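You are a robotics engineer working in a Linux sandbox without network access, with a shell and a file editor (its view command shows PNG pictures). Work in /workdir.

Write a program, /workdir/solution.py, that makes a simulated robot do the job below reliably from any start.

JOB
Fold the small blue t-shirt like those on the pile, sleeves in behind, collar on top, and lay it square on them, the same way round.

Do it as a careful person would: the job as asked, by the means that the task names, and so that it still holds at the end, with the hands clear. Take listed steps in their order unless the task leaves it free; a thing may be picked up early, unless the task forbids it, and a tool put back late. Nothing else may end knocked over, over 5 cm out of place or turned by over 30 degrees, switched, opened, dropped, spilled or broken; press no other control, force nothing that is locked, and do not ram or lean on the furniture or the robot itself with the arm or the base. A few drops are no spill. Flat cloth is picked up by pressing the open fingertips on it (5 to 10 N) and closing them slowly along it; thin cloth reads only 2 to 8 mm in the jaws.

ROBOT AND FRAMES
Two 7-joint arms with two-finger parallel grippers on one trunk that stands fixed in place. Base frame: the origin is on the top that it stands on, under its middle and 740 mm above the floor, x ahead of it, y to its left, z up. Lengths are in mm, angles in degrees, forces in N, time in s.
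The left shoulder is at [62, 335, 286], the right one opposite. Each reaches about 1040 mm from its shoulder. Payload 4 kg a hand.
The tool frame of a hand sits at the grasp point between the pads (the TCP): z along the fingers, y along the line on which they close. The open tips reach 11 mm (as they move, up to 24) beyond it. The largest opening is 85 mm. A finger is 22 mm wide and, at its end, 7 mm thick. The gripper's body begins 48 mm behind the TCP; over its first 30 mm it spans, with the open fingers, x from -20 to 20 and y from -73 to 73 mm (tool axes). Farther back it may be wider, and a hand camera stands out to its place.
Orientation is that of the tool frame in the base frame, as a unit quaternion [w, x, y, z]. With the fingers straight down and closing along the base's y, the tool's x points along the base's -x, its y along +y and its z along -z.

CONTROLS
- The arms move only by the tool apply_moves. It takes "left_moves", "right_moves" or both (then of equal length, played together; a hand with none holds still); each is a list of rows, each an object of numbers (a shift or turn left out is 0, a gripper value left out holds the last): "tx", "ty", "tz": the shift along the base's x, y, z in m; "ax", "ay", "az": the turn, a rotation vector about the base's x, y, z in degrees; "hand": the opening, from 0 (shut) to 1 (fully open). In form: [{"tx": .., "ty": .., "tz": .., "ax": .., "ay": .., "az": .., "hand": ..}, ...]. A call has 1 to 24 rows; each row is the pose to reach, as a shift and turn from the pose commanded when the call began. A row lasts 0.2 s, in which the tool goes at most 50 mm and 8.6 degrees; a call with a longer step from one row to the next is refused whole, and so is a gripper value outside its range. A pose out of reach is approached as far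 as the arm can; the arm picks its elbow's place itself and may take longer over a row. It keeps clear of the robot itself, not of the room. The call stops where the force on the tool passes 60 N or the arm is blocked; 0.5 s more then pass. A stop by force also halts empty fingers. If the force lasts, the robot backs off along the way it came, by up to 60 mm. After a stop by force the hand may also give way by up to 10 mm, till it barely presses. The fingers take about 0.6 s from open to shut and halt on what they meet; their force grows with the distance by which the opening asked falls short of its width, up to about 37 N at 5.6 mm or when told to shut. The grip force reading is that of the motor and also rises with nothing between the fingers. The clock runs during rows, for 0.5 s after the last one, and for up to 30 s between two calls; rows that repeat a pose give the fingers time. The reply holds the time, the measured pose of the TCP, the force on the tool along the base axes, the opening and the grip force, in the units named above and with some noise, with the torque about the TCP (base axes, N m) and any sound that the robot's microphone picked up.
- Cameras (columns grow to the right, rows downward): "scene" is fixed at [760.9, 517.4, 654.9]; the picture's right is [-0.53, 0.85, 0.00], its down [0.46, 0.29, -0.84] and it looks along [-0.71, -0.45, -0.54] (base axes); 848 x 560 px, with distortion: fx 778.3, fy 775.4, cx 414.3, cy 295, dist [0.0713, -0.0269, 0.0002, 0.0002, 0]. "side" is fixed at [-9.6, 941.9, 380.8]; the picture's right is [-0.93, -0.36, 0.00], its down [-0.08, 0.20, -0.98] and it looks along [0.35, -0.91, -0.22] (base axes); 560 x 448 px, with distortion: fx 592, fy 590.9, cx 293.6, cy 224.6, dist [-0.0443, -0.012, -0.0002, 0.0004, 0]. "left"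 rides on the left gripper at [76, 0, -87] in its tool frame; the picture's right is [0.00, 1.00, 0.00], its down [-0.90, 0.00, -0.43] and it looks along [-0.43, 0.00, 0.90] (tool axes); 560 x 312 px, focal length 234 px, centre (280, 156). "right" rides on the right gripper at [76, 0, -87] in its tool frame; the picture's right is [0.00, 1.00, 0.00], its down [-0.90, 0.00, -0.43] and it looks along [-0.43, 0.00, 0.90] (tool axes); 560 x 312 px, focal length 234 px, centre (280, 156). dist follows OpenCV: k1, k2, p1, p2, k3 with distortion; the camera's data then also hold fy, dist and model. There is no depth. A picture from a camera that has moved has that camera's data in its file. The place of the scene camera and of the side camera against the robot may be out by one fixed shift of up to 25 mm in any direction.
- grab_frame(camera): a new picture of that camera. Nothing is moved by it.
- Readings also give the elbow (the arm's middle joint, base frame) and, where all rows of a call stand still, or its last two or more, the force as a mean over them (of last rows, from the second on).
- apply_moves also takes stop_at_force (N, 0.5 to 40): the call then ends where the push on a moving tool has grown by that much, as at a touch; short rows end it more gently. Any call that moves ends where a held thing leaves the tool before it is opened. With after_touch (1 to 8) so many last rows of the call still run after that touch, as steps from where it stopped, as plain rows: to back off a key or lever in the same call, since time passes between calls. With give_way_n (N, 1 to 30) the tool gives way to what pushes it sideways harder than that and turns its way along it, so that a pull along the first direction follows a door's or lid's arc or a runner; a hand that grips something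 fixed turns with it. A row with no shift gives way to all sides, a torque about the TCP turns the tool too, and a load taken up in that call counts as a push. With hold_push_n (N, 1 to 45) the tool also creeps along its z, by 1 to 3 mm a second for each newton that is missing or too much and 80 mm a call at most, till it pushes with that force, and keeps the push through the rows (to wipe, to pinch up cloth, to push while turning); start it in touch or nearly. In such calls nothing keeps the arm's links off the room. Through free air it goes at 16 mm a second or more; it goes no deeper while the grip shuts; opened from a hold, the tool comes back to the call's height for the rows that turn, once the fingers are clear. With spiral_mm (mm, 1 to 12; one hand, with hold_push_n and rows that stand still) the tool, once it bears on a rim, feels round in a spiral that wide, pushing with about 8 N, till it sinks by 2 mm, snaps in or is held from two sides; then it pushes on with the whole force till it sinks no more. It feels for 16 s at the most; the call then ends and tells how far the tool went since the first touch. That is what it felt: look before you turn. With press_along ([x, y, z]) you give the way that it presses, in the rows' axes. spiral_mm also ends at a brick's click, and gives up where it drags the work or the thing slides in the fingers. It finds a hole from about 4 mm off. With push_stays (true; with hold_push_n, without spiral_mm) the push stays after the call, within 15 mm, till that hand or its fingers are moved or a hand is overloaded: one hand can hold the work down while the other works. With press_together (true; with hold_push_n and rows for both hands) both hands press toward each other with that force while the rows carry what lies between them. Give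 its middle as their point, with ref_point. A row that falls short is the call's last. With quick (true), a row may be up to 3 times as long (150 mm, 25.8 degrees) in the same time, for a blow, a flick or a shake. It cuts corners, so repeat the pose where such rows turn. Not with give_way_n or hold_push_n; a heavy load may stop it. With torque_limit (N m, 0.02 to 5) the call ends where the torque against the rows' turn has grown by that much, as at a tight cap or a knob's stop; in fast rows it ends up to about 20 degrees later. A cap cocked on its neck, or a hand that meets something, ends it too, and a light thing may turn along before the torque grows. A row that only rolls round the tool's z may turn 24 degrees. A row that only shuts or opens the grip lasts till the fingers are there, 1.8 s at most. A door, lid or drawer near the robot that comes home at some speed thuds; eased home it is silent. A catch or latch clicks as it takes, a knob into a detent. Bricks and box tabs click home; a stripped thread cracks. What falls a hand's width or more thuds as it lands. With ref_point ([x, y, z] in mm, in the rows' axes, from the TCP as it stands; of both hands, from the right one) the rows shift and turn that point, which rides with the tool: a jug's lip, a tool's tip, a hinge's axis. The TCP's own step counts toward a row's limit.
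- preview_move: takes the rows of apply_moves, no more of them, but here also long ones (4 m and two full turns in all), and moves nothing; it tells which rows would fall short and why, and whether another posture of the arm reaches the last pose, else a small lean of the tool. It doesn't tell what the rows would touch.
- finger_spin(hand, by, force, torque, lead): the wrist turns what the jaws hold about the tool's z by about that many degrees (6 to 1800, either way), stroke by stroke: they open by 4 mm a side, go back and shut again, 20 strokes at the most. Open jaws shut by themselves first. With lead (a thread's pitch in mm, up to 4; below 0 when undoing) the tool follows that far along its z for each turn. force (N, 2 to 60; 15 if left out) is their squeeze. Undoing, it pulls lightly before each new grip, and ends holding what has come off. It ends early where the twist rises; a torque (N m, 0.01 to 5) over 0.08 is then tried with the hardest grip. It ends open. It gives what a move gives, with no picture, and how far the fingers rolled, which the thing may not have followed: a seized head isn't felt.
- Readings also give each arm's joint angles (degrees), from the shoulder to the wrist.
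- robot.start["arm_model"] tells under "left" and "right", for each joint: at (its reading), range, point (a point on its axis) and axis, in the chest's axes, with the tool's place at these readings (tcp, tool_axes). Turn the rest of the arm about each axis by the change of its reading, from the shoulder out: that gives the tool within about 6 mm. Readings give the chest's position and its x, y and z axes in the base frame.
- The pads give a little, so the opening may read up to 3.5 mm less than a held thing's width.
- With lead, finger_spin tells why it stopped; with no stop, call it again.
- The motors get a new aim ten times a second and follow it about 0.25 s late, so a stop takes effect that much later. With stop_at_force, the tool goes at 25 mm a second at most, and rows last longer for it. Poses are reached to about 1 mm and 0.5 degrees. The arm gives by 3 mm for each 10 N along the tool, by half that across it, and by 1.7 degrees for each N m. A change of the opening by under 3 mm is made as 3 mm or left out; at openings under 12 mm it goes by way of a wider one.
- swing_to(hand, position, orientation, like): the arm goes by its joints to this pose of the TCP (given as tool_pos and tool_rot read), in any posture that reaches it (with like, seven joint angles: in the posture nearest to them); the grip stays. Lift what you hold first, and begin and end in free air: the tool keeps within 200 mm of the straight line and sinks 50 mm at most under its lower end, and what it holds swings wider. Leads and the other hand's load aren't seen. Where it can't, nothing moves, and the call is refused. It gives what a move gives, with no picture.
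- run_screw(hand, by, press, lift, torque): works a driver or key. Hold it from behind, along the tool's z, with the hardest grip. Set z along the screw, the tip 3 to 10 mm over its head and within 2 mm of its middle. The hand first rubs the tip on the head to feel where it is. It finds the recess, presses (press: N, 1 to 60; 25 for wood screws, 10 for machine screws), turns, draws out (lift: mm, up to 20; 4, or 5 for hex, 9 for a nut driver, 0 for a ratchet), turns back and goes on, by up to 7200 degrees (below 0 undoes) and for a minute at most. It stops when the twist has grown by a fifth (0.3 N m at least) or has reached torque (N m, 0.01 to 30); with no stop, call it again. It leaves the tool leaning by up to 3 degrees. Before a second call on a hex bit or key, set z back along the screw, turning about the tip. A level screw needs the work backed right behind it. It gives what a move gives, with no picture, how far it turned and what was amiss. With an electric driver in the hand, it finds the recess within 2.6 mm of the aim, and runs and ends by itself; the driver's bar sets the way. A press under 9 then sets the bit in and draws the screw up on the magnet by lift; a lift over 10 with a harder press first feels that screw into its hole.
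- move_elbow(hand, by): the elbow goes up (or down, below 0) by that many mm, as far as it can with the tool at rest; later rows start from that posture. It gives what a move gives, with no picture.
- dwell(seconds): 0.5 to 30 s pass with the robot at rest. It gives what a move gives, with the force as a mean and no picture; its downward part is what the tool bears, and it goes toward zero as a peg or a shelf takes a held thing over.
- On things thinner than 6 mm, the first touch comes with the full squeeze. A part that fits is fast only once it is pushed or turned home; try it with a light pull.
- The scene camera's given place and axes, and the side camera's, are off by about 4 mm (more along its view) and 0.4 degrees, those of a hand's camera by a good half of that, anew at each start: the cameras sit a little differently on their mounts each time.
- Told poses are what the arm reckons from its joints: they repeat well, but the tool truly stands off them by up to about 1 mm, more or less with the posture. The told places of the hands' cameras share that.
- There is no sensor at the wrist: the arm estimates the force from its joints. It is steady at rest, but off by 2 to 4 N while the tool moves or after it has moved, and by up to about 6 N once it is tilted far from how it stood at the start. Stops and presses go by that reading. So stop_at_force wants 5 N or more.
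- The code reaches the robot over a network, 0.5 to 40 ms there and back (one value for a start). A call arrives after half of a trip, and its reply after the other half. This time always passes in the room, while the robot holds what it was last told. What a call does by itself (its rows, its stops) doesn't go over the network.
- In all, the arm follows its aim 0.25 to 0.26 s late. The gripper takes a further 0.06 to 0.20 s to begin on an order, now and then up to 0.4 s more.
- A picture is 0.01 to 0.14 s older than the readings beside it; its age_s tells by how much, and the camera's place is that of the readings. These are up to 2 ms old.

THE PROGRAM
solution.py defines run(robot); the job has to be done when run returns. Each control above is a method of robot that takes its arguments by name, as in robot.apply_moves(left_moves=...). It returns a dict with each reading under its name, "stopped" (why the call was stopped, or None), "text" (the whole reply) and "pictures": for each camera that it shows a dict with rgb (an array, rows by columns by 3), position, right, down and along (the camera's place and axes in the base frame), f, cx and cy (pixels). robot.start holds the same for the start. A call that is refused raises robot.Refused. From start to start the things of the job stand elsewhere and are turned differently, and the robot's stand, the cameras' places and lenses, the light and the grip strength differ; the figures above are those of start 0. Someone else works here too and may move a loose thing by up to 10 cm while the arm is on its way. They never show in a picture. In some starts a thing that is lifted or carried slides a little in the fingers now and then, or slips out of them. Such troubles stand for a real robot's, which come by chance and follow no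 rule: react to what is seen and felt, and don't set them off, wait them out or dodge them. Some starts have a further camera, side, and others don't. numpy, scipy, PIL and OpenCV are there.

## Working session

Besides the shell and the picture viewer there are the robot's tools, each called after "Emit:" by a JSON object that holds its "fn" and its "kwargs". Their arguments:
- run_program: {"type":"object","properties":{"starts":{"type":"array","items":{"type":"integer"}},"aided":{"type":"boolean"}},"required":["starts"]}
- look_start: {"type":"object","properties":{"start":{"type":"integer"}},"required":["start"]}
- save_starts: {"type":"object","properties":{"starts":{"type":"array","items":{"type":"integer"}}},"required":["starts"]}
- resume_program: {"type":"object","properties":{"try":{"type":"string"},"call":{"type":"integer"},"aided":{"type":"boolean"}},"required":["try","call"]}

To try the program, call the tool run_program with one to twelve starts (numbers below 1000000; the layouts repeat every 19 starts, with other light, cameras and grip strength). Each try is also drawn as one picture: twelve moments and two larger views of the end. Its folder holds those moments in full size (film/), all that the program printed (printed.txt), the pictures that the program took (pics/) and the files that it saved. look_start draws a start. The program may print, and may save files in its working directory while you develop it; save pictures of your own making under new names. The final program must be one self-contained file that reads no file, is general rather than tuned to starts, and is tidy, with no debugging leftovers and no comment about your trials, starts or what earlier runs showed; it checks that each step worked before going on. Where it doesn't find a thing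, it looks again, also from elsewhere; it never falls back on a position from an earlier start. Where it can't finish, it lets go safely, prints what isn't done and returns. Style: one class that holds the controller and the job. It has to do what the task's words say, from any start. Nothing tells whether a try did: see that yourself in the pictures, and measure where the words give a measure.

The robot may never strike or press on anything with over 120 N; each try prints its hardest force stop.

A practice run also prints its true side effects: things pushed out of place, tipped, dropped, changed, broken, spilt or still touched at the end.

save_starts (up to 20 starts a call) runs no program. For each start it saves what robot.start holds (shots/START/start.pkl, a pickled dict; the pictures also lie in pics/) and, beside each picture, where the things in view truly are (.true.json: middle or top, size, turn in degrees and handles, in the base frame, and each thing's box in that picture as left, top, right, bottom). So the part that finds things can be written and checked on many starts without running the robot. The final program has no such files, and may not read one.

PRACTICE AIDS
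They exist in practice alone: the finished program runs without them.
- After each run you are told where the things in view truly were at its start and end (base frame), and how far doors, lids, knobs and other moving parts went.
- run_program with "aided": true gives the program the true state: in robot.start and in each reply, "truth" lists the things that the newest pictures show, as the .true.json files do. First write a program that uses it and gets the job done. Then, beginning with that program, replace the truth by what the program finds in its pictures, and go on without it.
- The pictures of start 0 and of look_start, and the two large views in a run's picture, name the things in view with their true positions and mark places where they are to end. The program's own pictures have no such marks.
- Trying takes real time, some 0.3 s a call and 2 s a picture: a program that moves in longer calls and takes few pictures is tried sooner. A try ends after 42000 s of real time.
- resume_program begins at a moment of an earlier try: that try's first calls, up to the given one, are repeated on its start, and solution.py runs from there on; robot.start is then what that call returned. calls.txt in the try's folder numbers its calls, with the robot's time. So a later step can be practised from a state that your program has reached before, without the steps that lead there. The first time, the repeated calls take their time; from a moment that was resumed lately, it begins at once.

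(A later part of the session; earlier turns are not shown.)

```bash
cd /workdir/dev; cat src/1_head.py src/2_arms.py
```

```text
"""Folds the blue t-shirt and lays it on the pile of folded ones.

The shirt is lifted and laid out till it lies flat and face up. Its sides, with their sleeves, and its
hem are tucked in behind, and the last fold is made as it is carried to the pile. Every step is planned
from new pictures of the hand cameras and checked in the next ones; a poor fold is begun anew.

Lengths are in mm, angles in degrees. A hand's pose is a vector of seven numbers: the place of its
shut fingertips (x, y, z), the heading on which its camera stands out, the lean of its fingers
toward x and y, and its opening. A pair holds the poses of the left and the right hand.
"""
import contextlib
import itertools
import builtins, time, traceback  # dev

import cv2
import numpy as np
from scipy import ndimage
from scipy.optimize import least_squares
from scipy.spatial.distance import cdist
from scipy.spatial.transform import Rotation

# The robot.
HANDS = ('left', 'right')
SIDES = (1, -1)
SHOULDERS = np.array([[60., 330, 286], [60, -330, 286]])
UPPER_ARM, FOREARM, WRIST_TO_TIP, TCP_TO_TIP = 421, 314, 334, 24
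HAND_BALLS = np.array([  # x, y, z from the fingertips, radius, growth of y with the opening
    [0, 6, -20, 13, .5], [0, -6, -20, 13, -.5], [0, 25, -79, 24, .25], [0, -25, -79, 24, -.25],
    [0, 0, -134, 44, 0], [-38, 0, -129, 26, 0], [76, 0, -111, 24, 0], [48, 0, -170, 36, 0],
    [0, 0, -195, 42, 0], [0, 0, -260, 45, 0], [0, 0, -334, 55, 0]])
RADII = np.r_[HAND_BALLS[:, 3], 48, 48, 48, 60, 52, 52, 52, 52]
MAST = (([0, 0, 0], [0, 0, 40], 52), ([-75, 0, 80], [45, 0, 80], 40), ([0, 0, 100], [-190, 0, 800], 22))
VIEW = np.array([[225., 130, 310, 0, 16, 0, 85], [225, -130, 310, 0, 16, 0, 85]])
PARK = np.array([[300., 430, 330, 0, 5, 0, 85], [300, -430, 330, 0, 5, 0, 85]])
ELBOW_LIMIT, FRONT_LIMIT = -185, 510  # the least x of an elbow, and the greatest of any part of an arm
MOST_CARRIES = 60
UNUSABLE = 60  # the cost from which a pose is not used

# The map of the table, and the part of it that the hands work on.
MAP_ORIGIN, MAP_SHAPE, MAP_STEP = np.array([-240., -800]), (380, 800), 2.
NEAR_X, FAR_X = -80, 388

# The shirt: across from its middle, and along from its hem.
HALF_WIDTH, LENGTH, ARMPIT, MOTIF = 157, 437, 240, 279
BODY = np.array([[-157., 0], [157, 0], [157, 391], [52, 434], [0, 426], [-52, 434], [-157, 391]])


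def log(*a):  # dev
    with open('log.txt', 'a') as f: builtins.print(*[np.round(x).astype(int).tolist() if isinstance(x, np.ndarray) else round(float(x), 2) if isinstance(x, (float, np.floating)) else x for x in a], file=f)  # dev
def unit(angle):
    return np.stack([np.cos(np.radians(angle)), np.sin(np.radians(angle))], -1)


def heading(vector):
    return np.degrees(np.arctan2(vector[..., 1], vector[..., 0]))


def wrap(angle):
    return (angle + 180) % 360 - 180


def norm(vector):
    return np.linalg.norm(vector, axis=-1)


def placed(points, frame):
    """Points given across and along a frame (x, y, heading), on the table."""
    return frame[:2] + np.asarray(points) @ unit(frame[2] - np.array([90, 0]))


def within(places, frame):
    """Places on the table, across and along a frame."""
    return (places - frame[:2]) @ unit(frame[2] - np.array([90, 0])).T


class ShirtFolder:
    def __init__(self, robot):
        self.robot = robot
        self.reading = robot.start
        self.pair = np.array([self.measured(k) for k in (0, 1)])
        self.grid = np.stack(np.indices(MAP_SHAPE), -1) * MAP_STEP + MAP_ORIGIN
        self.pictures = []
        self.cloth = self.depth = self.motif = None
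        self.pile = self.pile_height = self.width = self.length = None
        self.released = None
        self.carries = self.misses = 0
        self.chance = np.random.default_rng(0)
        self.t0 = time.time(); self.shots = 0; self.marks = []  # dev

    # ------------------------------------------------------------------ the arms' geometry

    @staticmethod
    def rotation(pose):
        lean = np.stack([pose[..., 5], -pose[..., 4], 0 * pose[..., 4]], -1)
        down = 180 * np.concatenate([unit(pose[..., 3] / 2), 0 * pose[..., :1]], -1)
        return Rotation.from_rotvec(lean, degrees=True) * Rotation.from_rotvec(down, degrees=True)

    def tool_point(self, pose):
        return pose[:3] - self.rotation(pose).apply([0, 0, TCP_TO_TIP])

    def read(self, k, name):
        return np.array(self.reading[f'{HANDS[k]}_{name}'], float)

    def measured(self, k):
        axes = Rotation.from_quat(np.roll(self.read(k, 'tool_rot'), -1)).as_matrix()
        tip = self.read(k, 'tool_pos') + TCP_TO_TIP * axes[:, 2]
        lean = np.degrees(np.arccos(np.clip(-axes[2, 2], -1, 1))) * unit(heading(axes[:, 2]))
        camera = heading(Rotation.from_rotvec([-lean[1], lean[0], 0], degrees=True).apply(axes[:, 0]))
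        rough = heading(tip - SHOULDERS[k]) - SIDES[k] * self.read(k, 'joint angles')[6]
        return np.r_[tip, rough + wrap(camera - rough), lean, self.read(k, 'width')]

    def arm(self, k, poses):
        """For each pose, with the elbow up: the balls that cover the arm, and how far its joints are overstrained."""
        axes = self.rotation(poses).as_matrix()
        fingers = axes[:, :, 2]
        wrist = poses[:, :3] - WRIST_TO_TIP * fingers
        span = wrist - SHOULDERS[k]
        radius, reach, out = norm(span[:, :2]), norm(span), unit(heading(span))
        rise = np.arctan2(span[:, 2], radius) + np.arccos(
            np.clip((reach ** 2 + UPPER_ARM ** 2 - FOREARM ** 2) / (2 * reach * UPPER_ARM), -1, 1))
        elbow = SHOULDERS[k] + UPPER_ARM * np.c_[out * np.cos(rise)[:, None], np.sin(rise)]
        fore = (wrist - elbow) / norm(wrist - elbow)[:, None]
        in_tool = np.einsum('ni,nij->nj', fore, axes)
        bend = np.degrees(np.arccos(np.clip(in_tool[:, 2], -1, 1)))
        flex = np.degrees(np.arcsin(np.clip((np.cross(fore, fingers)[:, :2] * unit(heading(span) + 90)).sum(1), -1, 1)))
        rough = poses[:, 3] - heading(span)
        roll = rough + wrap(heading(in_tool) - rough)
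        strain = np.maximum(0, [254 - reach, reach - 712, 70 - radius, 4 * (bend - 110), 4 * (10 - flex),
                                4 * (abs(roll) - 160), 4 * (abs(heading(span)) - 150)]).sum(0)
        local = HAND_BALLS[:, :3] + poses[:, 6, None, None] * np.outer(HAND_BALLS[:, 4], [0, 1, 0])
        links = [wrist + (elbow - wrist) * t for t in (.25, .5, .75, 1)]
        links += [elbow + (SHOULDERS[k] - elbow) * t for t in (.2, .4, .6, .8)]
        hand = poses[:, None, :3] + np.einsum('nij,nmj->nmi', axes, local)
        return np.concatenate([hand, np.stack(links, 1)], 1), strain

    @staticmethod
    def room(k, balls):
        """The least distance of an arm from the mast, the arms' feet, the table and the wall."""
        def gaps(start, end, radius):
            start, way = np.array(start, float), np.subtract(end, start)
            along = np.clip((balls - start) @ way / (way @ way), 0, 1)
            return norm(balls - start - along[..., None] * way) - radius - RADII

        found = [gaps(*part).min(1) for part in MAST]
        for j, top in enumerate(SHOULDERS):
            count = len(HAND_BALLS) if j == k else len(RADII)
            found.append(gaps(top * [1, 1, 0], top, 50)[:, :count].min(1))
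            found.append(gaps(top - [0, 0, 10], top, 72)[:, :count].min(1))
        found.append((balls[:, 4:, 2] - RADII[4:]).min(1))
        found.append((FRONT_LIMIT - balls[..., 0] - RADII).min(1))
        found.append((balls[..., 0] - RADII + 280).min(1))
        return np.min(found, 0)

    @staticmethod
    def crowding(gap):
        return (np.maximum(0, 22 - gap) / 7) ** 2 + 10 * np.maximum(0, 5 - gap)

    def choose(self, options):
        """Picks the cheapest pair from each hand's (poses, costs). Returns its cost and the pair."""
        kept = []
        for k, (poses, costs) in enumerate(options):
            balls, strain = self.arm(k, poses)
            costs = costs + 6 * strain + self.crowding(self.room(k, balls))
            order = np.argsort(costs)
            order = np.r_[order[:20], order[20:120:4]]
            kept.append((poses[order], costs[order], balls[order]))
        for count in (1, None):
            (left, left_costs, left_balls), (right, right_costs, right_balls) = ([a[:count] for a in b] for b in kept)
            gap = cdist(left_balls.reshape(-1, 3), right_balls.reshape(-1, 3)).reshape(len(left), -1, len(right), len(RADII))
            between = self.crowding(((gap - RADII).min(3) - RADII[:, None]).min(1))
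            if not between.any():
                break
        crossed = abs(wrap(heading(left[0] - right[0]) - 90)) > 115
        total = left_costs[:, None] + right_costs + between + UNUSABLE * crossed
        i, j = np.unravel_index(np.argmin(total), total.shape)
        return total[i, j], np.array([left[i], right[j]])

    def leaned(self, pair):
        """The pair with the fingers leaned as little away from the wish as reach and room allow, and its cost."""
        changes = np.array(list(itertools.product(range(-45, 46, 5), repeat=2)), float)
        costs = (norm(changes) / 20) ** 2
        return self.choose([(pose + np.pad(changes, ((0, 0), (4, 1))), costs) for pose in pair])

    def way(self, start, goal):
        """Pairs that lead through free air from start to goal, with each hand round the other hand and its arm's foot."""
        change = goal - start
        count = int(max(norm(change[:, :3]).max() / 110, abs(change[:, 3]).max() / 44)) + 1
        apart = min(norm(pair[0, :2] - pair[1, :2]) for pair in (start, goal))
        path = []
        for step in range(1, count):
            pair = start + change * step / count
            between = pair[0, :2] - pair[1, :2]
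            pair[:, :2] += np.outer(SIDES, between) * max(0, min(apart, 300) / norm(between) - 1) / 2
            beside = np.maximum(0, 170 ** 2 - (pair[:, 1] - SHOULDERS[::-1, 1]) ** 2)
            pair[:, 0] = np.where(beside > 0, np.maximum(pair[:, 0], SHOULDERS[:, 0] + np.sqrt(beside)), pair[:, 0])
            path.append(self.leaned(pair)[1])
        return path + [goal]

    # ------------------------------------------------------------------ moving

    def encode(self, path):
        """The rows of a path, for the hands that move in it."""
        moves = {}
        for k, start in enumerate(self.pair):
            if all(np.allclose(pair[k], start) for pair in path):
                continue
            rows, opening = [], start[6]
            for pair in path:
                shift = (self.tool_point(pair[k]) - self.tool_point(start)) / 1000
                turn = (self.rotation(pair[k]) * self.rotation(start).inv()).as_rotvec(degrees=True)
                rows.append(dict(zip(('tx', 'ty', 'tz', 'ax', 'ay', 'az'), np.r_[shift, turn].tolist())))
                if pair[k, 6] != opening:
                    opening = pair[k, 6]
                    rows[-1]['hand'] = float(np.clip(opening / 85, 0, 1))
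            moves[HANDS[k] + '_moves'] = rows
        return moves

    def in_rows(self, path, stride):
        rows, at = [], self.pair
        for goal in path:
            change = goal - at
            count = int(max(norm(change[:, :3]).max() / stride, norm(change[:, 3:6]).max() / 22)) + 1
            rows += [np.c_[(at + change * step / count)[:, :6], goal[:, 6]] for step in range(1, count + 1)]
            at = goal
        return rows

    def clear(self, path):
        """Tells whether the arms keep clear of each other and of the room along a path."""
        rows = np.array(self.in_rows(path, 25))
        left, right = (self.arm(k, rows[:, k])[0] for k in (0, 1))
        between = norm(left[:, :, None] - right[:, None]) - RADII - RADII[:, None]
        log('   gaps', between.min(), self.room(0, left).min(), self.room(1, right).min())  # dev
        return min(between.min(), self.room(0, left).min(), self.room(1, right).min()) > 0

    def reachable(self, path):
        """Tells whether the arms' joints can follow a path."""
        picked = [path[i] for i in np.unique(np.linspace(0, len(path) - 1, 24).round().astype(int))]
        try:
            text = self.robot.preview_move(**self.encode(picked))['text']
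        except self.robot.Refused:
            log('   preview refused', traceback.format_exc()[-200:])  # dev
            return False
        if 'short' in text: log('   preview', len(picked), text[:260])  # dev
        return 'short' not in text

    def bearing(self, k, poses):
        """The heading of the wrist from the shoulder."""
        return heading(poses[..., :3] - self.rotation(poses).apply([0, 0, WRIST_TO_TIP]) - SHOULDERS[k])

    def astray(self, k):
        """How far an elbow has wandered from its highest place, along x, y and z."""
        return self.read(k, 'elbow') - self.arm(k, self.pair[[k]])[0][0, len(HAND_BALLS) + 3]

    def raise_elbow(self, k):
        """Brings up an elbow that has wandered back or down."""
        ahead, _, up = self.astray(k)
        if ahead < -50 and self.read(k, 'elbow')[0] < ELBOW_LIMIT + 110 or up < -100:
            with contextlib.suppress(self.robot.Refused):
                self.reading = self.robot.move_elbow(hand=HANDS[k], by=150)
                self.report('elbow')  # dev

    def safe_rows(self, rows):
        """How many of the rows can be played before an elbow could have wandered too far back."""
        counts = []
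        for k, poses in enumerate(np.swapaxes([self.pair] + rows, 0, 1)):
            drift = np.cumsum(3 * abs(wrap(np.diff(self.bearing(k, poses)))) + norm(np.diff(poses[:, 3:6], axis=0)) / 2)
            if drift[-1] > max(self.read(k, 'elbow')[0] - ELBOW_LIMIT, 30) and poses[0, 2] > 30:
                self.raise_elbow(k)
            counts.append(np.sum(drift < max(self.read(k, 'elbow')[0] - ELBOW_LIMIT, 90)))
        return max(1, min(counts))

    def go(self, path, stride=100.):
        """Plays a path at stride mm a row. Tells whether the hands got to its end."""
        rows = self.in_rows(path, stride)
        while rows:
            count = self.safe_rows(rows[:24])
            part, rows = rows[:count], rows[count:]
            moves = self.encode(part)
            if not moves:
                continue
            steps = np.diff([self.pair] + part, axis=0)
            quick = norm(steps[..., :3]).max() > 45 or norm(steps[..., 3:6]).max() > 7.5
            self.reading = self.robot.apply_moves(**moves, **({'quick': True} if quick else {}))
            self.pair = part[-1].copy()
            self.report(len(part))  # dev
            arrived = not self.reading['stopped']
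            for k in (0, 1):
                pose = self.measured(k)
                off = norm(pose[:3] - self.pair[k, :3]) > 14 or norm(pose[3:6] - self.pair[k, 3:6]) > 6
                if off or self.reading['stopped'] or f'{HANDS[k]} hand out of reach' in self.reading['text']:
                    self.pair[k, :6] = pose[:6]
                    self.pair[k, 6] = pose[6] if self.reading['stopped'] or pose[6] > 12 else 0
                arrived = arrived and not off
            if not arrived:
                return False
        return True

    def report(self, n):  # dev
        r = self.reading; log(f"  [{r['clock']:.1f}] rows {n} real {time.time() - self.t0:.0f}", r['stopped'] or '')  # dev
        for k in (0, 1): log('     ', HANDS[k][0], self.pair[k], 'err', (self.measured(k) - self.pair[k])[:4], 'F', self.read(k, 'wrist_force'), 'w', r[HANDS[k] + '_width'], 'q', self.read(k, 'joint angles'), 'el', self.read(k, 'elbow'))  # dev
        for l in r['text'].split('\n'):  # dev
            if l and not l.startswith(('left_', 'right_', 'chest', 'clock', 'stopped', 'hardest', 'stops so')) and 'joints allow' not in l and n != 'elbow': log('     !', l[:250])  # dev
    def swing(self, k, pose):
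        """Takes an arm to a pose by its joints, into the posture with the elbow up. Tells whether there was a way."""
        out = self.bearing(k, pose)
        like = np.array([-SIDES[k] * out, -10, 0, 110, 0, 65, -SIDES[k] * (pose[3] - out)])
        for _ in range(2):
            self.raise_elbow(k)
        try:
            self.reading = self.robot.swing_to(hand=HANDS[k], position=self.tool_point(pose).tolist(), like=like.tolist(),
                                               orientation=np.roll(self.rotation(pose).as_quat(), 1).tolist())
        except self.robot.Refused:
            log('   swing refused', k, pose, traceback.format_exc()[-50:].strip())  # dev
            return False
        self.pair[k] = self.measured(k)
        self.report('swing')  # dev
        return True

    def better_swung(self, k, pose):
        """Tells whether the way to a pose turns an arm far round its shoulder, with room for the arc."""
        ends = np.array([self.pair[k], pose])
        arc, spans = np.linspace(*ends, 12), ends[:, :2] - SHOULDERS[k, :2]
        arc[:, :2] = SHOULDERS[k, :2] + np.linspace(*norm(spans), 12)[:, None] * unit(np.linspace(*heading(spans), 12))
        twist = self.read(k, 'joint angles')[2] + SIDES[k] * np.diff(self.bearing(k, ends))[0] / 2
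        return abs(twist) > 30 and (self.arm(k, arc)[0][..., 0] + RADII).max() < FRONT_LIMIT - 40

    def travel(self, goal):
        """Takes the empty hands to a pair in free air, and untwists an arm whose elbow has wandered."""
        near = self.way(self.pair, goal)[-2:][0] if norm(goal[0, :3] - goal[1, :3]) < 240 else goal
        for k in (0, 1, 0):
            if norm(self.pair[k, :3] - near[k, :3]) > 50 and self.better_swung(k, near[k]):
                self.swing(k, near[k])
        if not self.go(self.way(self.pair, goal)):
            for k in np.argsort(-self.pair[:, 1] * SIDES):
                self.swing(k, PARK[k])
            self.go(self.way(self.pair, goal))
        for k in (0, 1):
            if abs(self.read(k, 'joint angles')[2]) > 45 or norm(self.astray(k)) > 170:
                self.swing(k, goal[k] + [0, 0, 30, 0, 0, 0, 0])
        if not self.go([goal]):
            raise RuntimeError('the arms do not get where they should')
```

```bash
cd /workdir/dev; cat src/3_see.py src/4_carry.py
```

```text
    # ------------------------------------------------------------------ seeing

    def picture(self, k):
        """A picture of a hand's camera, with its blueness, its redness and the part not hidden by the fingers."""
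        reply = self.robot.grab_frame(camera=HANDS[k]); self.truth = reply.get('truth'); picture = dict(reply['pictures'][HANDS[k]])  # dev
        #> picture = dict(self.robot.grab_frame(camera=HANDS[k])['pictures'][HANDS[k]])
        red, green, blue = cv2.split(cv2.GaussianBlur(picture['rgb'].astype(np.float32), (0, 0), .8))
        rows, columns = np.indices(red.shape)
        free = rows < 165
        if self.pair[k, 6] > 80:
            aside = abs(columns - picture['cx'])
            free = (rows < 190) | (aside < 77) & (rows < 298) | (rows < 165 + .4 * aside) & (aside > 130)
        picture.update(blue=(blue - red) / (blue + red + 30), red=(red - green) / (red + green + 30),
                       free=free.astype(np.float32), shade=np.log(picture['rgb'].astype(np.float32).sum(2) + 10))
        return picture

    @staticmethod
    def sample(picture, layer, places, height):
        """A layer of a picture at places (rows by columns by x, y) of a level plane."""
        rays = np.concatenate([places, np.full_like(places[..., :1], height)], -1) - picture['position']
        scale = picture['f'] / np.maximum(rays @ picture['along'], 1)
        columns = picture['cx'] - .5 + rays @ picture['right'] * scale
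        rows = picture['cy'] - .5 + rays @ picture['down'] * scale
        return cv2.remap(picture[layer], columns.astype(np.float32), rows.astype(np.float32), cv2.INTER_LINEAR)

    def mosaic(self, pictures, layer, places, height):
        """A layer at places, each from the nearest camera that sees it. Not a number where none does."""
        values, nearest = np.full(places.shape[:2], np.nan), np.full(places.shape[:2], np.inf)
        for picture in pictures:
            distance = norm(places - picture['position'][:2]) / picture['position'][2]
            use = (self.sample(picture, 'free', places, height) > .99) & (distance < nearest)
            values[use], nearest[use] = self.sample(picture, layer, places, height)[use], distance[use]
        return values

    def patch(self, values, sure, edge):
        """The largest patch on the table whose values pass sure, out to where they fall below edge."""
        core = ndimage.binary_opening(values > sure, iterations=2)
        labels, count = ndimage.label(ndimage.binary_dilation(core, iterations=4) & (values > edge))
        sizes = ndimage.sum(self.grid[..., 0] < FAR_X + 20, labels, np.arange(1, count + 1))
        if count == 0 or sizes.max() * MAP_STEP ** 2 < 5000:
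            return np.zeros(MAP_SHAPE, bool)
        return labels == np.argmax(sizes) + 1

    def map_cloth(self, pictures, height):
        """Maps the shirt, how deep each place lies inside it, and its motif. Tells whether all of it is seen."""
        blue = self.mosaic(pictures, 'blue', self.grid, height)
        self.pictures = pictures
        self.cloth = ndimage.binary_fill_holes(self.patch(blue, .19, .11))
        inside, outside = (ndimage.distance_transform_edt(mask) for mask in (self.cloth, ~self.cloth))
        self.depth = MAP_STEP * ndimage.gaussian_filter(np.where(self.cloth, inside - .5, .5 - outside), .7)
        self.motif = (self.depth > 6) & (blue < 0)
        return self.cloth.any() and np.isnan(blue[ndimage.binary_dilation(self.cloth, iterations=2)]).sum() < 25

    def look(self, height=5.):
        """Maps the shirt from above, with more views as long as part of it is hidden."""
        pictures = []
        for shift in ([0, 0, 0, 0, 0], [-40, 20, 90, -15, -22], [80, 230, 100, 0, -12], [40, 330, 130, 20, -22]):
            x, y, z, turn, lean = shift
            self.travel(VIEW + [[x, side * y, z, side * turn, lean, 0, 0] for side in SIDES])
            pictures += [self.picture(k) for k in (0, 1)]
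            if self.map_cloth(pictures, height):
                break
        self.snap(height)  # dev
        if not self.cloth.any():
            raise RuntimeError('the blue shirt is not to be seen')

    def snap(self, height=5.):  # dev
        self.shots += 1; log('LOOK', self.shots, 'area', int(self.cloth.sum() * 4), 'motif', int(self.motif.sum() * 4), 'clock', self.reading['clock'])  # dev
        log('   truth', [str(t)[:330] for t in self.truth or [] if 'blue' in str(t)])  # dev
        G = np.stack(np.indices((400, 1000)), -1) * 1.5 + [-130, -750]  # dev
        ps = [dict(p, **{str(c): p['rgb'][..., c].astype(np.float32) for c in range(3)}) for p in self.pictures]  # dev
        self.image = np.nan_to_num(np.stack([self.mosaic(ps, str(c), G, height) for c in (2, 1, 0)], -1)).astype(np.uint8); self.mark([])  # dev
    def mark(self, points, colour=(0, 0, 255), text='', line=False):  # dev
        P = ((np.reshape(points, (-1, 2)) - [-130, -750]) / 1.5)[:, ::-1].round().astype(np.int32)  # dev
        if line: cv2.polylines(self.image, [P], True, colour, 1)  # dev
        for p in P[:0 if line else None]: cv2.circle(self.image, tuple(map(int, p)), 4, colour, -1)  # dev
        if text: cv2.putText(self.image, text, (400, 50), 0, 1, colour, 2)  # dev
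        cv2.imwrite(f'look{self.shots:02d}.jpg', self.image)  # dev
    @staticmethod
    def at(layer, places):
        """A map's values at places."""
        index = np.round((np.asarray(places) - MAP_ORIGIN) / MAP_STEP).astype(int)
        return layer[tuple(np.moveaxis(np.clip(index, 0, np.subtract(MAP_SHAPE, 1)), -1, 0))]

    @staticmethod
    def outline(mask):
        """Points 2 mm apart round a patch, counter-clockwise."""
        contours = cv2.findContours(mask.astype(np.uint8), cv2.RETR_EXTERNAL, cv2.CHAIN_APPROX_NONE)[0]
        points = max(contours, key=len)[:, 0, ::-1] * MAP_STEP + MAP_ORIGIN
        points = ndimage.gaussian_filter1d(points, 1.2, axis=0, mode='wrap')
        run = np.r_[0, np.cumsum(norm(np.diff(points, axis=0)))]
        return np.stack([np.interp(np.arange(0, run[-1], 2), run, axis) for axis in points.T], 1)

    @staticmethod
    def sharpness(line):
        """How sharply an outline turns at each point: 1 at a square corner, below 0 in a notch."""
        return wrap(heading(np.roll(line, -12, 0) - line) - heading(line - np.roll(line, 12, 0))) / 90

    def off_pile(self, places):
        """How far places lie outside the pile's outline."""
        return (abs(within(places, self.pile)) - [self.width / 2, self.length / 2]).max(-1)

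    def workable(self, places):
        """Tells for each place whether the bare table bears a pinch there."""
        return (places[..., 0] >= NEAR_X) & (places[..., 0] <= FAR_X) & (self.off_pile(places) > 40)

    def inset(self, point, depth):
        """The nearest workable place that lies so deep inside the shirt."""
        places = self.grid[self.depth >= depth]
        places = places[self.workable(places)]
        if not len(places):
            raise RuntimeError('the shirt lies out of reach')
        return places[np.argmin(norm(places - point))]

    def span(self, start, end, depth):
        """The first and the last place on a line that lie so deep inside the shirt."""
        line = np.linspace(start, end, int(norm(end - start)))
        inside = line[self.at(self.depth, line) >= depth]
        if not len(inside):
            raise RuntimeError('the shirt is not where it was seen')
        return inside[[0, -1]]

    def still_there(self, k, height):
        """Tells whether the shirt lies under a hovering hand as the map has it."""
        places = self.pair[k, :2] + np.stack(np.indices((61, 61)), -1) * 2. - 60
        blue = self.mosaic([self.picture(k)], 'blue', places, height)
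        depth = self.at(self.depth, places)
        wrong = (blue > .19) & (depth < -12) | (blue < .05) & (depth > 12) & ~self.at(self.motif, places)
        log('   hover wrong', int(wrong.sum()))  # dev
        return wrong.sum() < 250

    @staticmethod
    def edge(shape, use=None):
        """Points round a polygon, as far as use(across, along) picks them."""
        points = np.concatenate([np.linspace(a, b, int(norm(b - a) / 8) + 2)[1:-1] for a, b in zip(shape, np.roll(shape, -1, 0))])
        return points if use is None else points[use(*points.T)]

    def misfit(self, points, frame):
        """How deep points given in a frame lie inside the shirt."""
        index = (placed(points, frame) - MAP_ORIGIN) / MAP_STEP
        return ndimage.map_coordinates(self.depth, index.T, order=1, mode='nearest')

    def fit(self, points, frame, scales=(20, 3)):
        """The frame nearby that lays the points on the shirt's outline."""
        def misfit(change):
            return self.misfit(points, frame + change / [1, 1, 3])

        for scale in scales:
            frame = frame + least_squares(misfit, np.zeros(3), loss='cauchy', f_scale=scale).x / [1, 1, 3]
        return frame

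    def locate(self, shape, angle, use=None):
        """The frame of a shirt of that shape, which points roughly along a heading and may lie anywhere."""
        frame = np.r_[self.grid[self.cloth].mean(0), angle]
        frame[:2] = placed(-(shape.min(0) + shape.max(0)) / 2, frame)
        return self.fit(self.edge(shape, use), frame)

    # ------------------------------------------------------------------ pinching, carrying, letting go

    @staticmethod
    def touching(poses, height):
        """The poses, set so high that the lowest edge of the fingertips is at that height."""
        poses = np.array(poses)
        half = poses[..., 6] / 2
        along, across = (abs(np.sin(np.radians((poses[..., 4:6] * unit(poses[..., 3] + turn)).sum(-1)))) for turn in (0, 90))
        poses[..., 2] = height + 11 * along + (half + 6) * across - 57 + np.sqrt(57 ** 2 - (half - 6.2) ** 2)
        return poses

    def pinches(self, grip, camera, opening, height):
        """Poses that pinch at a grip with both fingertips level, and their costs."""
        place, _, turns = grip
        turn, lean = (a.ravel() for a in np.meshgrid(np.unique(np.r_[np.linspace(*turns, 5), 0]), np.arange(-30, 37, 3.)))
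        toward = unit(camera + turn)
        poses = np.c_[place + toward * np.clip(lean / 2, -5, 5)[:, None], 0 * turn, camera + turn,
                      toward * lean[:, None], 0 * turn + opening]
        return self.touching(poses, height), (turn / 25) ** 2 + (lean / 10) ** 2

    def plan(self, hands, grasp, cameras, route, twist):
        """The pairs that carry the grips along a route from a grasp, and the worst cost among them."""
        route = np.concatenate([grasp[None, hands, :3], route])
        turns = np.linspace(0, twist or 0, len(route))
        if len(hands) == 2:
            turns = np.unwrap(heading(route[:, 0] - route[:, 1]), period=360)
        pair, path, worst = grasp, [], 0
        for points, turn in zip(route[1:], turns[1:] - turns[0]):
            pair = pair.copy()
            out = heading(points - SHOULDERS[hands])
            wish = np.clip(cameras + turn, out - 150, out + 150)
            fade = np.exp(-norm(points - pair[hands, :3]) / 120)[:, None]
            pair[hands] = np.c_[points, wish, pair[hands, 4:6] * fade, 0 * wish]
            cost, pair = self.leaned(pair)
            if twist is not None:
                cost += (((wish - cameras - turn) / 15) ** 2).sum()
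            pair[hands, 2] = self.touching(pair[hands], points[:, 2])[:, 2]
            path.append(pair)
            worst = max(worst, cost)
            if worst > UNUSABLE:
                break
        return worst, path

    def plans(self, grips, routes, opening, height, twist):
        """All usable ways to take the grips along one of the routes, the best first."""
        found = []
        for hands in map(list, itertools.permutations((0, 1), len(grips))):
            ways = []
            for k, (place, inward, _) in zip(hands, grips):
                out = heading(place - SHOULDERS[k, :2])
                ways.append([c for c in wrap(inward) + np.arange(-450, 451, 180) if abs(c - out) < 200])
            for cameras in itertools.product(*ways):
                options = [(PARK[k][None], np.zeros(1)) for k in (0, 1)]
                for k, grip, camera in zip(hands, grips, cameras):
                    options[k] = self.pinches(grip, camera, opening, height)
                cost, grasp = self.choose(options)
                for extra, route in routes if cost < UNUSABLE else ():
                    worst, path = self.plan(hands, grasp, np.array(cameras), np.array(route, float), twist)
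                    if worst < UNUSABLE:
                        found.append((cost + worst + extra, hands, grasp, path))
        return sorted(found, key=lambda plan: self.chance.normal(plan[0], 2 * self.misses))

    @staticmethod
    def changed(pair, hands, shift=(0, 0), up=0., opening=None):
        pair = pair.copy()
        pair[hands, :2] += shift
        pair[hands, 2] += up
        if opening is not None:
            pair[hands, 6] = opening
        return pair

    def holding(self, least=.7):
        return [k for k in (0, 1) if self.pair[k, 6] < 19 and least < self.read(k, 'width') < 25]

    def carry(self, grips, routes, stroke=36., opening=36., height=0., stride=60., twist=0., least=.7):
        """Pinches the shirt at one or two grips, takes them along the best route, and strokes the pinched cloth flat.

        A grip is a place, the heading into the cloth, and the range by which the jaws may be turned from it. A route
        is an extra cost and a list of the fingertips' places. twist is the turn of a single hand on the way, or None
        where it does not matter, and least is the thickness that a good pinch has. Returns None where no plan is in
        reach, else whether the carry ran to its end.
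        """
        if self.carries >= MOST_CARRIES:
            raise RuntimeError('it does not come to lie smooth')
        refusals = 0
        t = time.time(); found = self.plans(grips, routes, opening, height, twist)  # dev
        log('  carry', [np.round(g[0]).tolist() for g in grips], 'plans', [(round(float(p[0]), 1), p[1]) for p in found[:6]], 'took', time.time() - t)  # dev
        for _, hands, grasp, path in found:  # dev
        #> for _, hands, grasp, path in self.plans(grips, routes, opening, height, twist):
            hover = self.leaned(self.changed(grasp, hands, up=115))[1]
            inward = np.array([grip[1] for grip in grips])
            inward += wrap(2 * (grasp[hands, 3] + 90 - inward)) / 2
            onward = -stroke * unit(inward + path[-1][hands, 3] - grasp[hands, 3])
            opened = self.changed(path[-1], hands, 11 / stroke * onward, opening=22)
            stroked = self.leaned(self.changed(path[-1], hands, onward, opening=22))[1]
            leave = [opened, stroked, self.changed(stroked, hands, up=35, opening=40)]
            ahead = np.clip(170 - stroked[hands, 0].min(), 0, 100) * (abs(stroked[hands, 1]).min() > 250)
            leave.append(self.leaned(self.changed(stroked, hands, (ahead, 0), up=125, opening=40))[1])
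            pinch = [self.changed(grasp, hands, up=up) for up in (55, 12, 0)]
            if self.clear(self.way(self.pair, hover) + pinch + path + leave):
                self.travel(hover)
                if self.reachable(pinch[::2] + path):
                    break
                refusals += 1
                if refusals > 8:
                    return None
        else:
            return None
        self.mark([g[0] for g in grips]); self.mark(path[-1][hands, :2], (0, 255, 0))  # dev
        self.carries += 1
        self.misses += 1
        if not all(self.still_there(k, height + 5) for k in hands):
            return False
        for shift, left in ((.34, .4), (.5, 0)):
            pinch.append(self.changed(grasp, hands, shift * opening * unit(inward), opening=left * opening))
            pinch[-1][hands] = self.touching(pinch[-1][hands], height)
        if not (self.go(pinch, 65) and self.go(path[:1], stride) and self.holding(least) == sorted(hands)):
            return self.let_go()
        if not self.go(path[1:] + path[-1:], stride):
            done = np.argmin([norm(pair[hands, :3] - self.pair[hands, :3]).sum() for pair in path])
            if done < len(path) / 2 or norm(self.pair[hands, :3] - path[-1][hands, :3]).max() > 90:
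                self.go(list(itertools.takewhile(lambda pair: abs(pair[hands, 1]).max() > 190, path[done::-1])), stride)
                return self.let_go()
            self.go(path[done:], stride)
        self.released, self.misses = path[-1][hands, :2].mean(0), 0
        if not (self.go(leave, 50) or self.go([self.changed(self.pair, hands, up=up, opening=30) for up in (11, 50)] + leave[-1:], 50)):
            self.let_go()
        return True

    def let_go(self):
        """After a miss or a slip: lays down what is still held, well on the table, and lifts the open hands."""
        held = self.holding()
        log('  LET GO', held)  # dev
        empty = [k for k in (0, 1) if k not in held]
        self.go([self.changed(self.pair, empty, up=8, opening=40)])
        self.go([self.leaned(self.changed(self.pair, empty, up=np.maximum(0, 130 - self.pair[empty, 2])))[1]])
        if len(held) == 1 and self.pair[held[0], 2] > 100:
            k, goal = held[0], PARK.copy()
            goal[k] = np.r_[self.pair[k, :6], 0]
            self.go(self.way(self.pair, self.leaned(goal)[1]))
            goal[k, 0], goal[k, 3] = 260, -SIDES[k] * 45
            self.go(self.way(self.pair, self.leaned(goal)[1]), 70)
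            goal[k, 1:3] = goal[k, 1] - np.sign(goal[k, 1]) * min(goal[k, 2], abs(goal[k, 1]) + 180), 20
            self.go(self.way(self.pair, self.leaned(goal)[1]), 70)
        elif held:
            goal = self.changed(self.pair, held, up=np.minimum(0, 70 - self.pair[held, 2]), opening=0)
            self.go(self.way(self.pair, self.leaned(goal)[1]), 70)
        self.go([self.changed(self.pair, held, up=4, opening=50)])
        self.go([self.leaned(self.changed(self.pair, held, up=np.maximum(0, 160 - self.pair[held, 2])))[1]])
        return False
```

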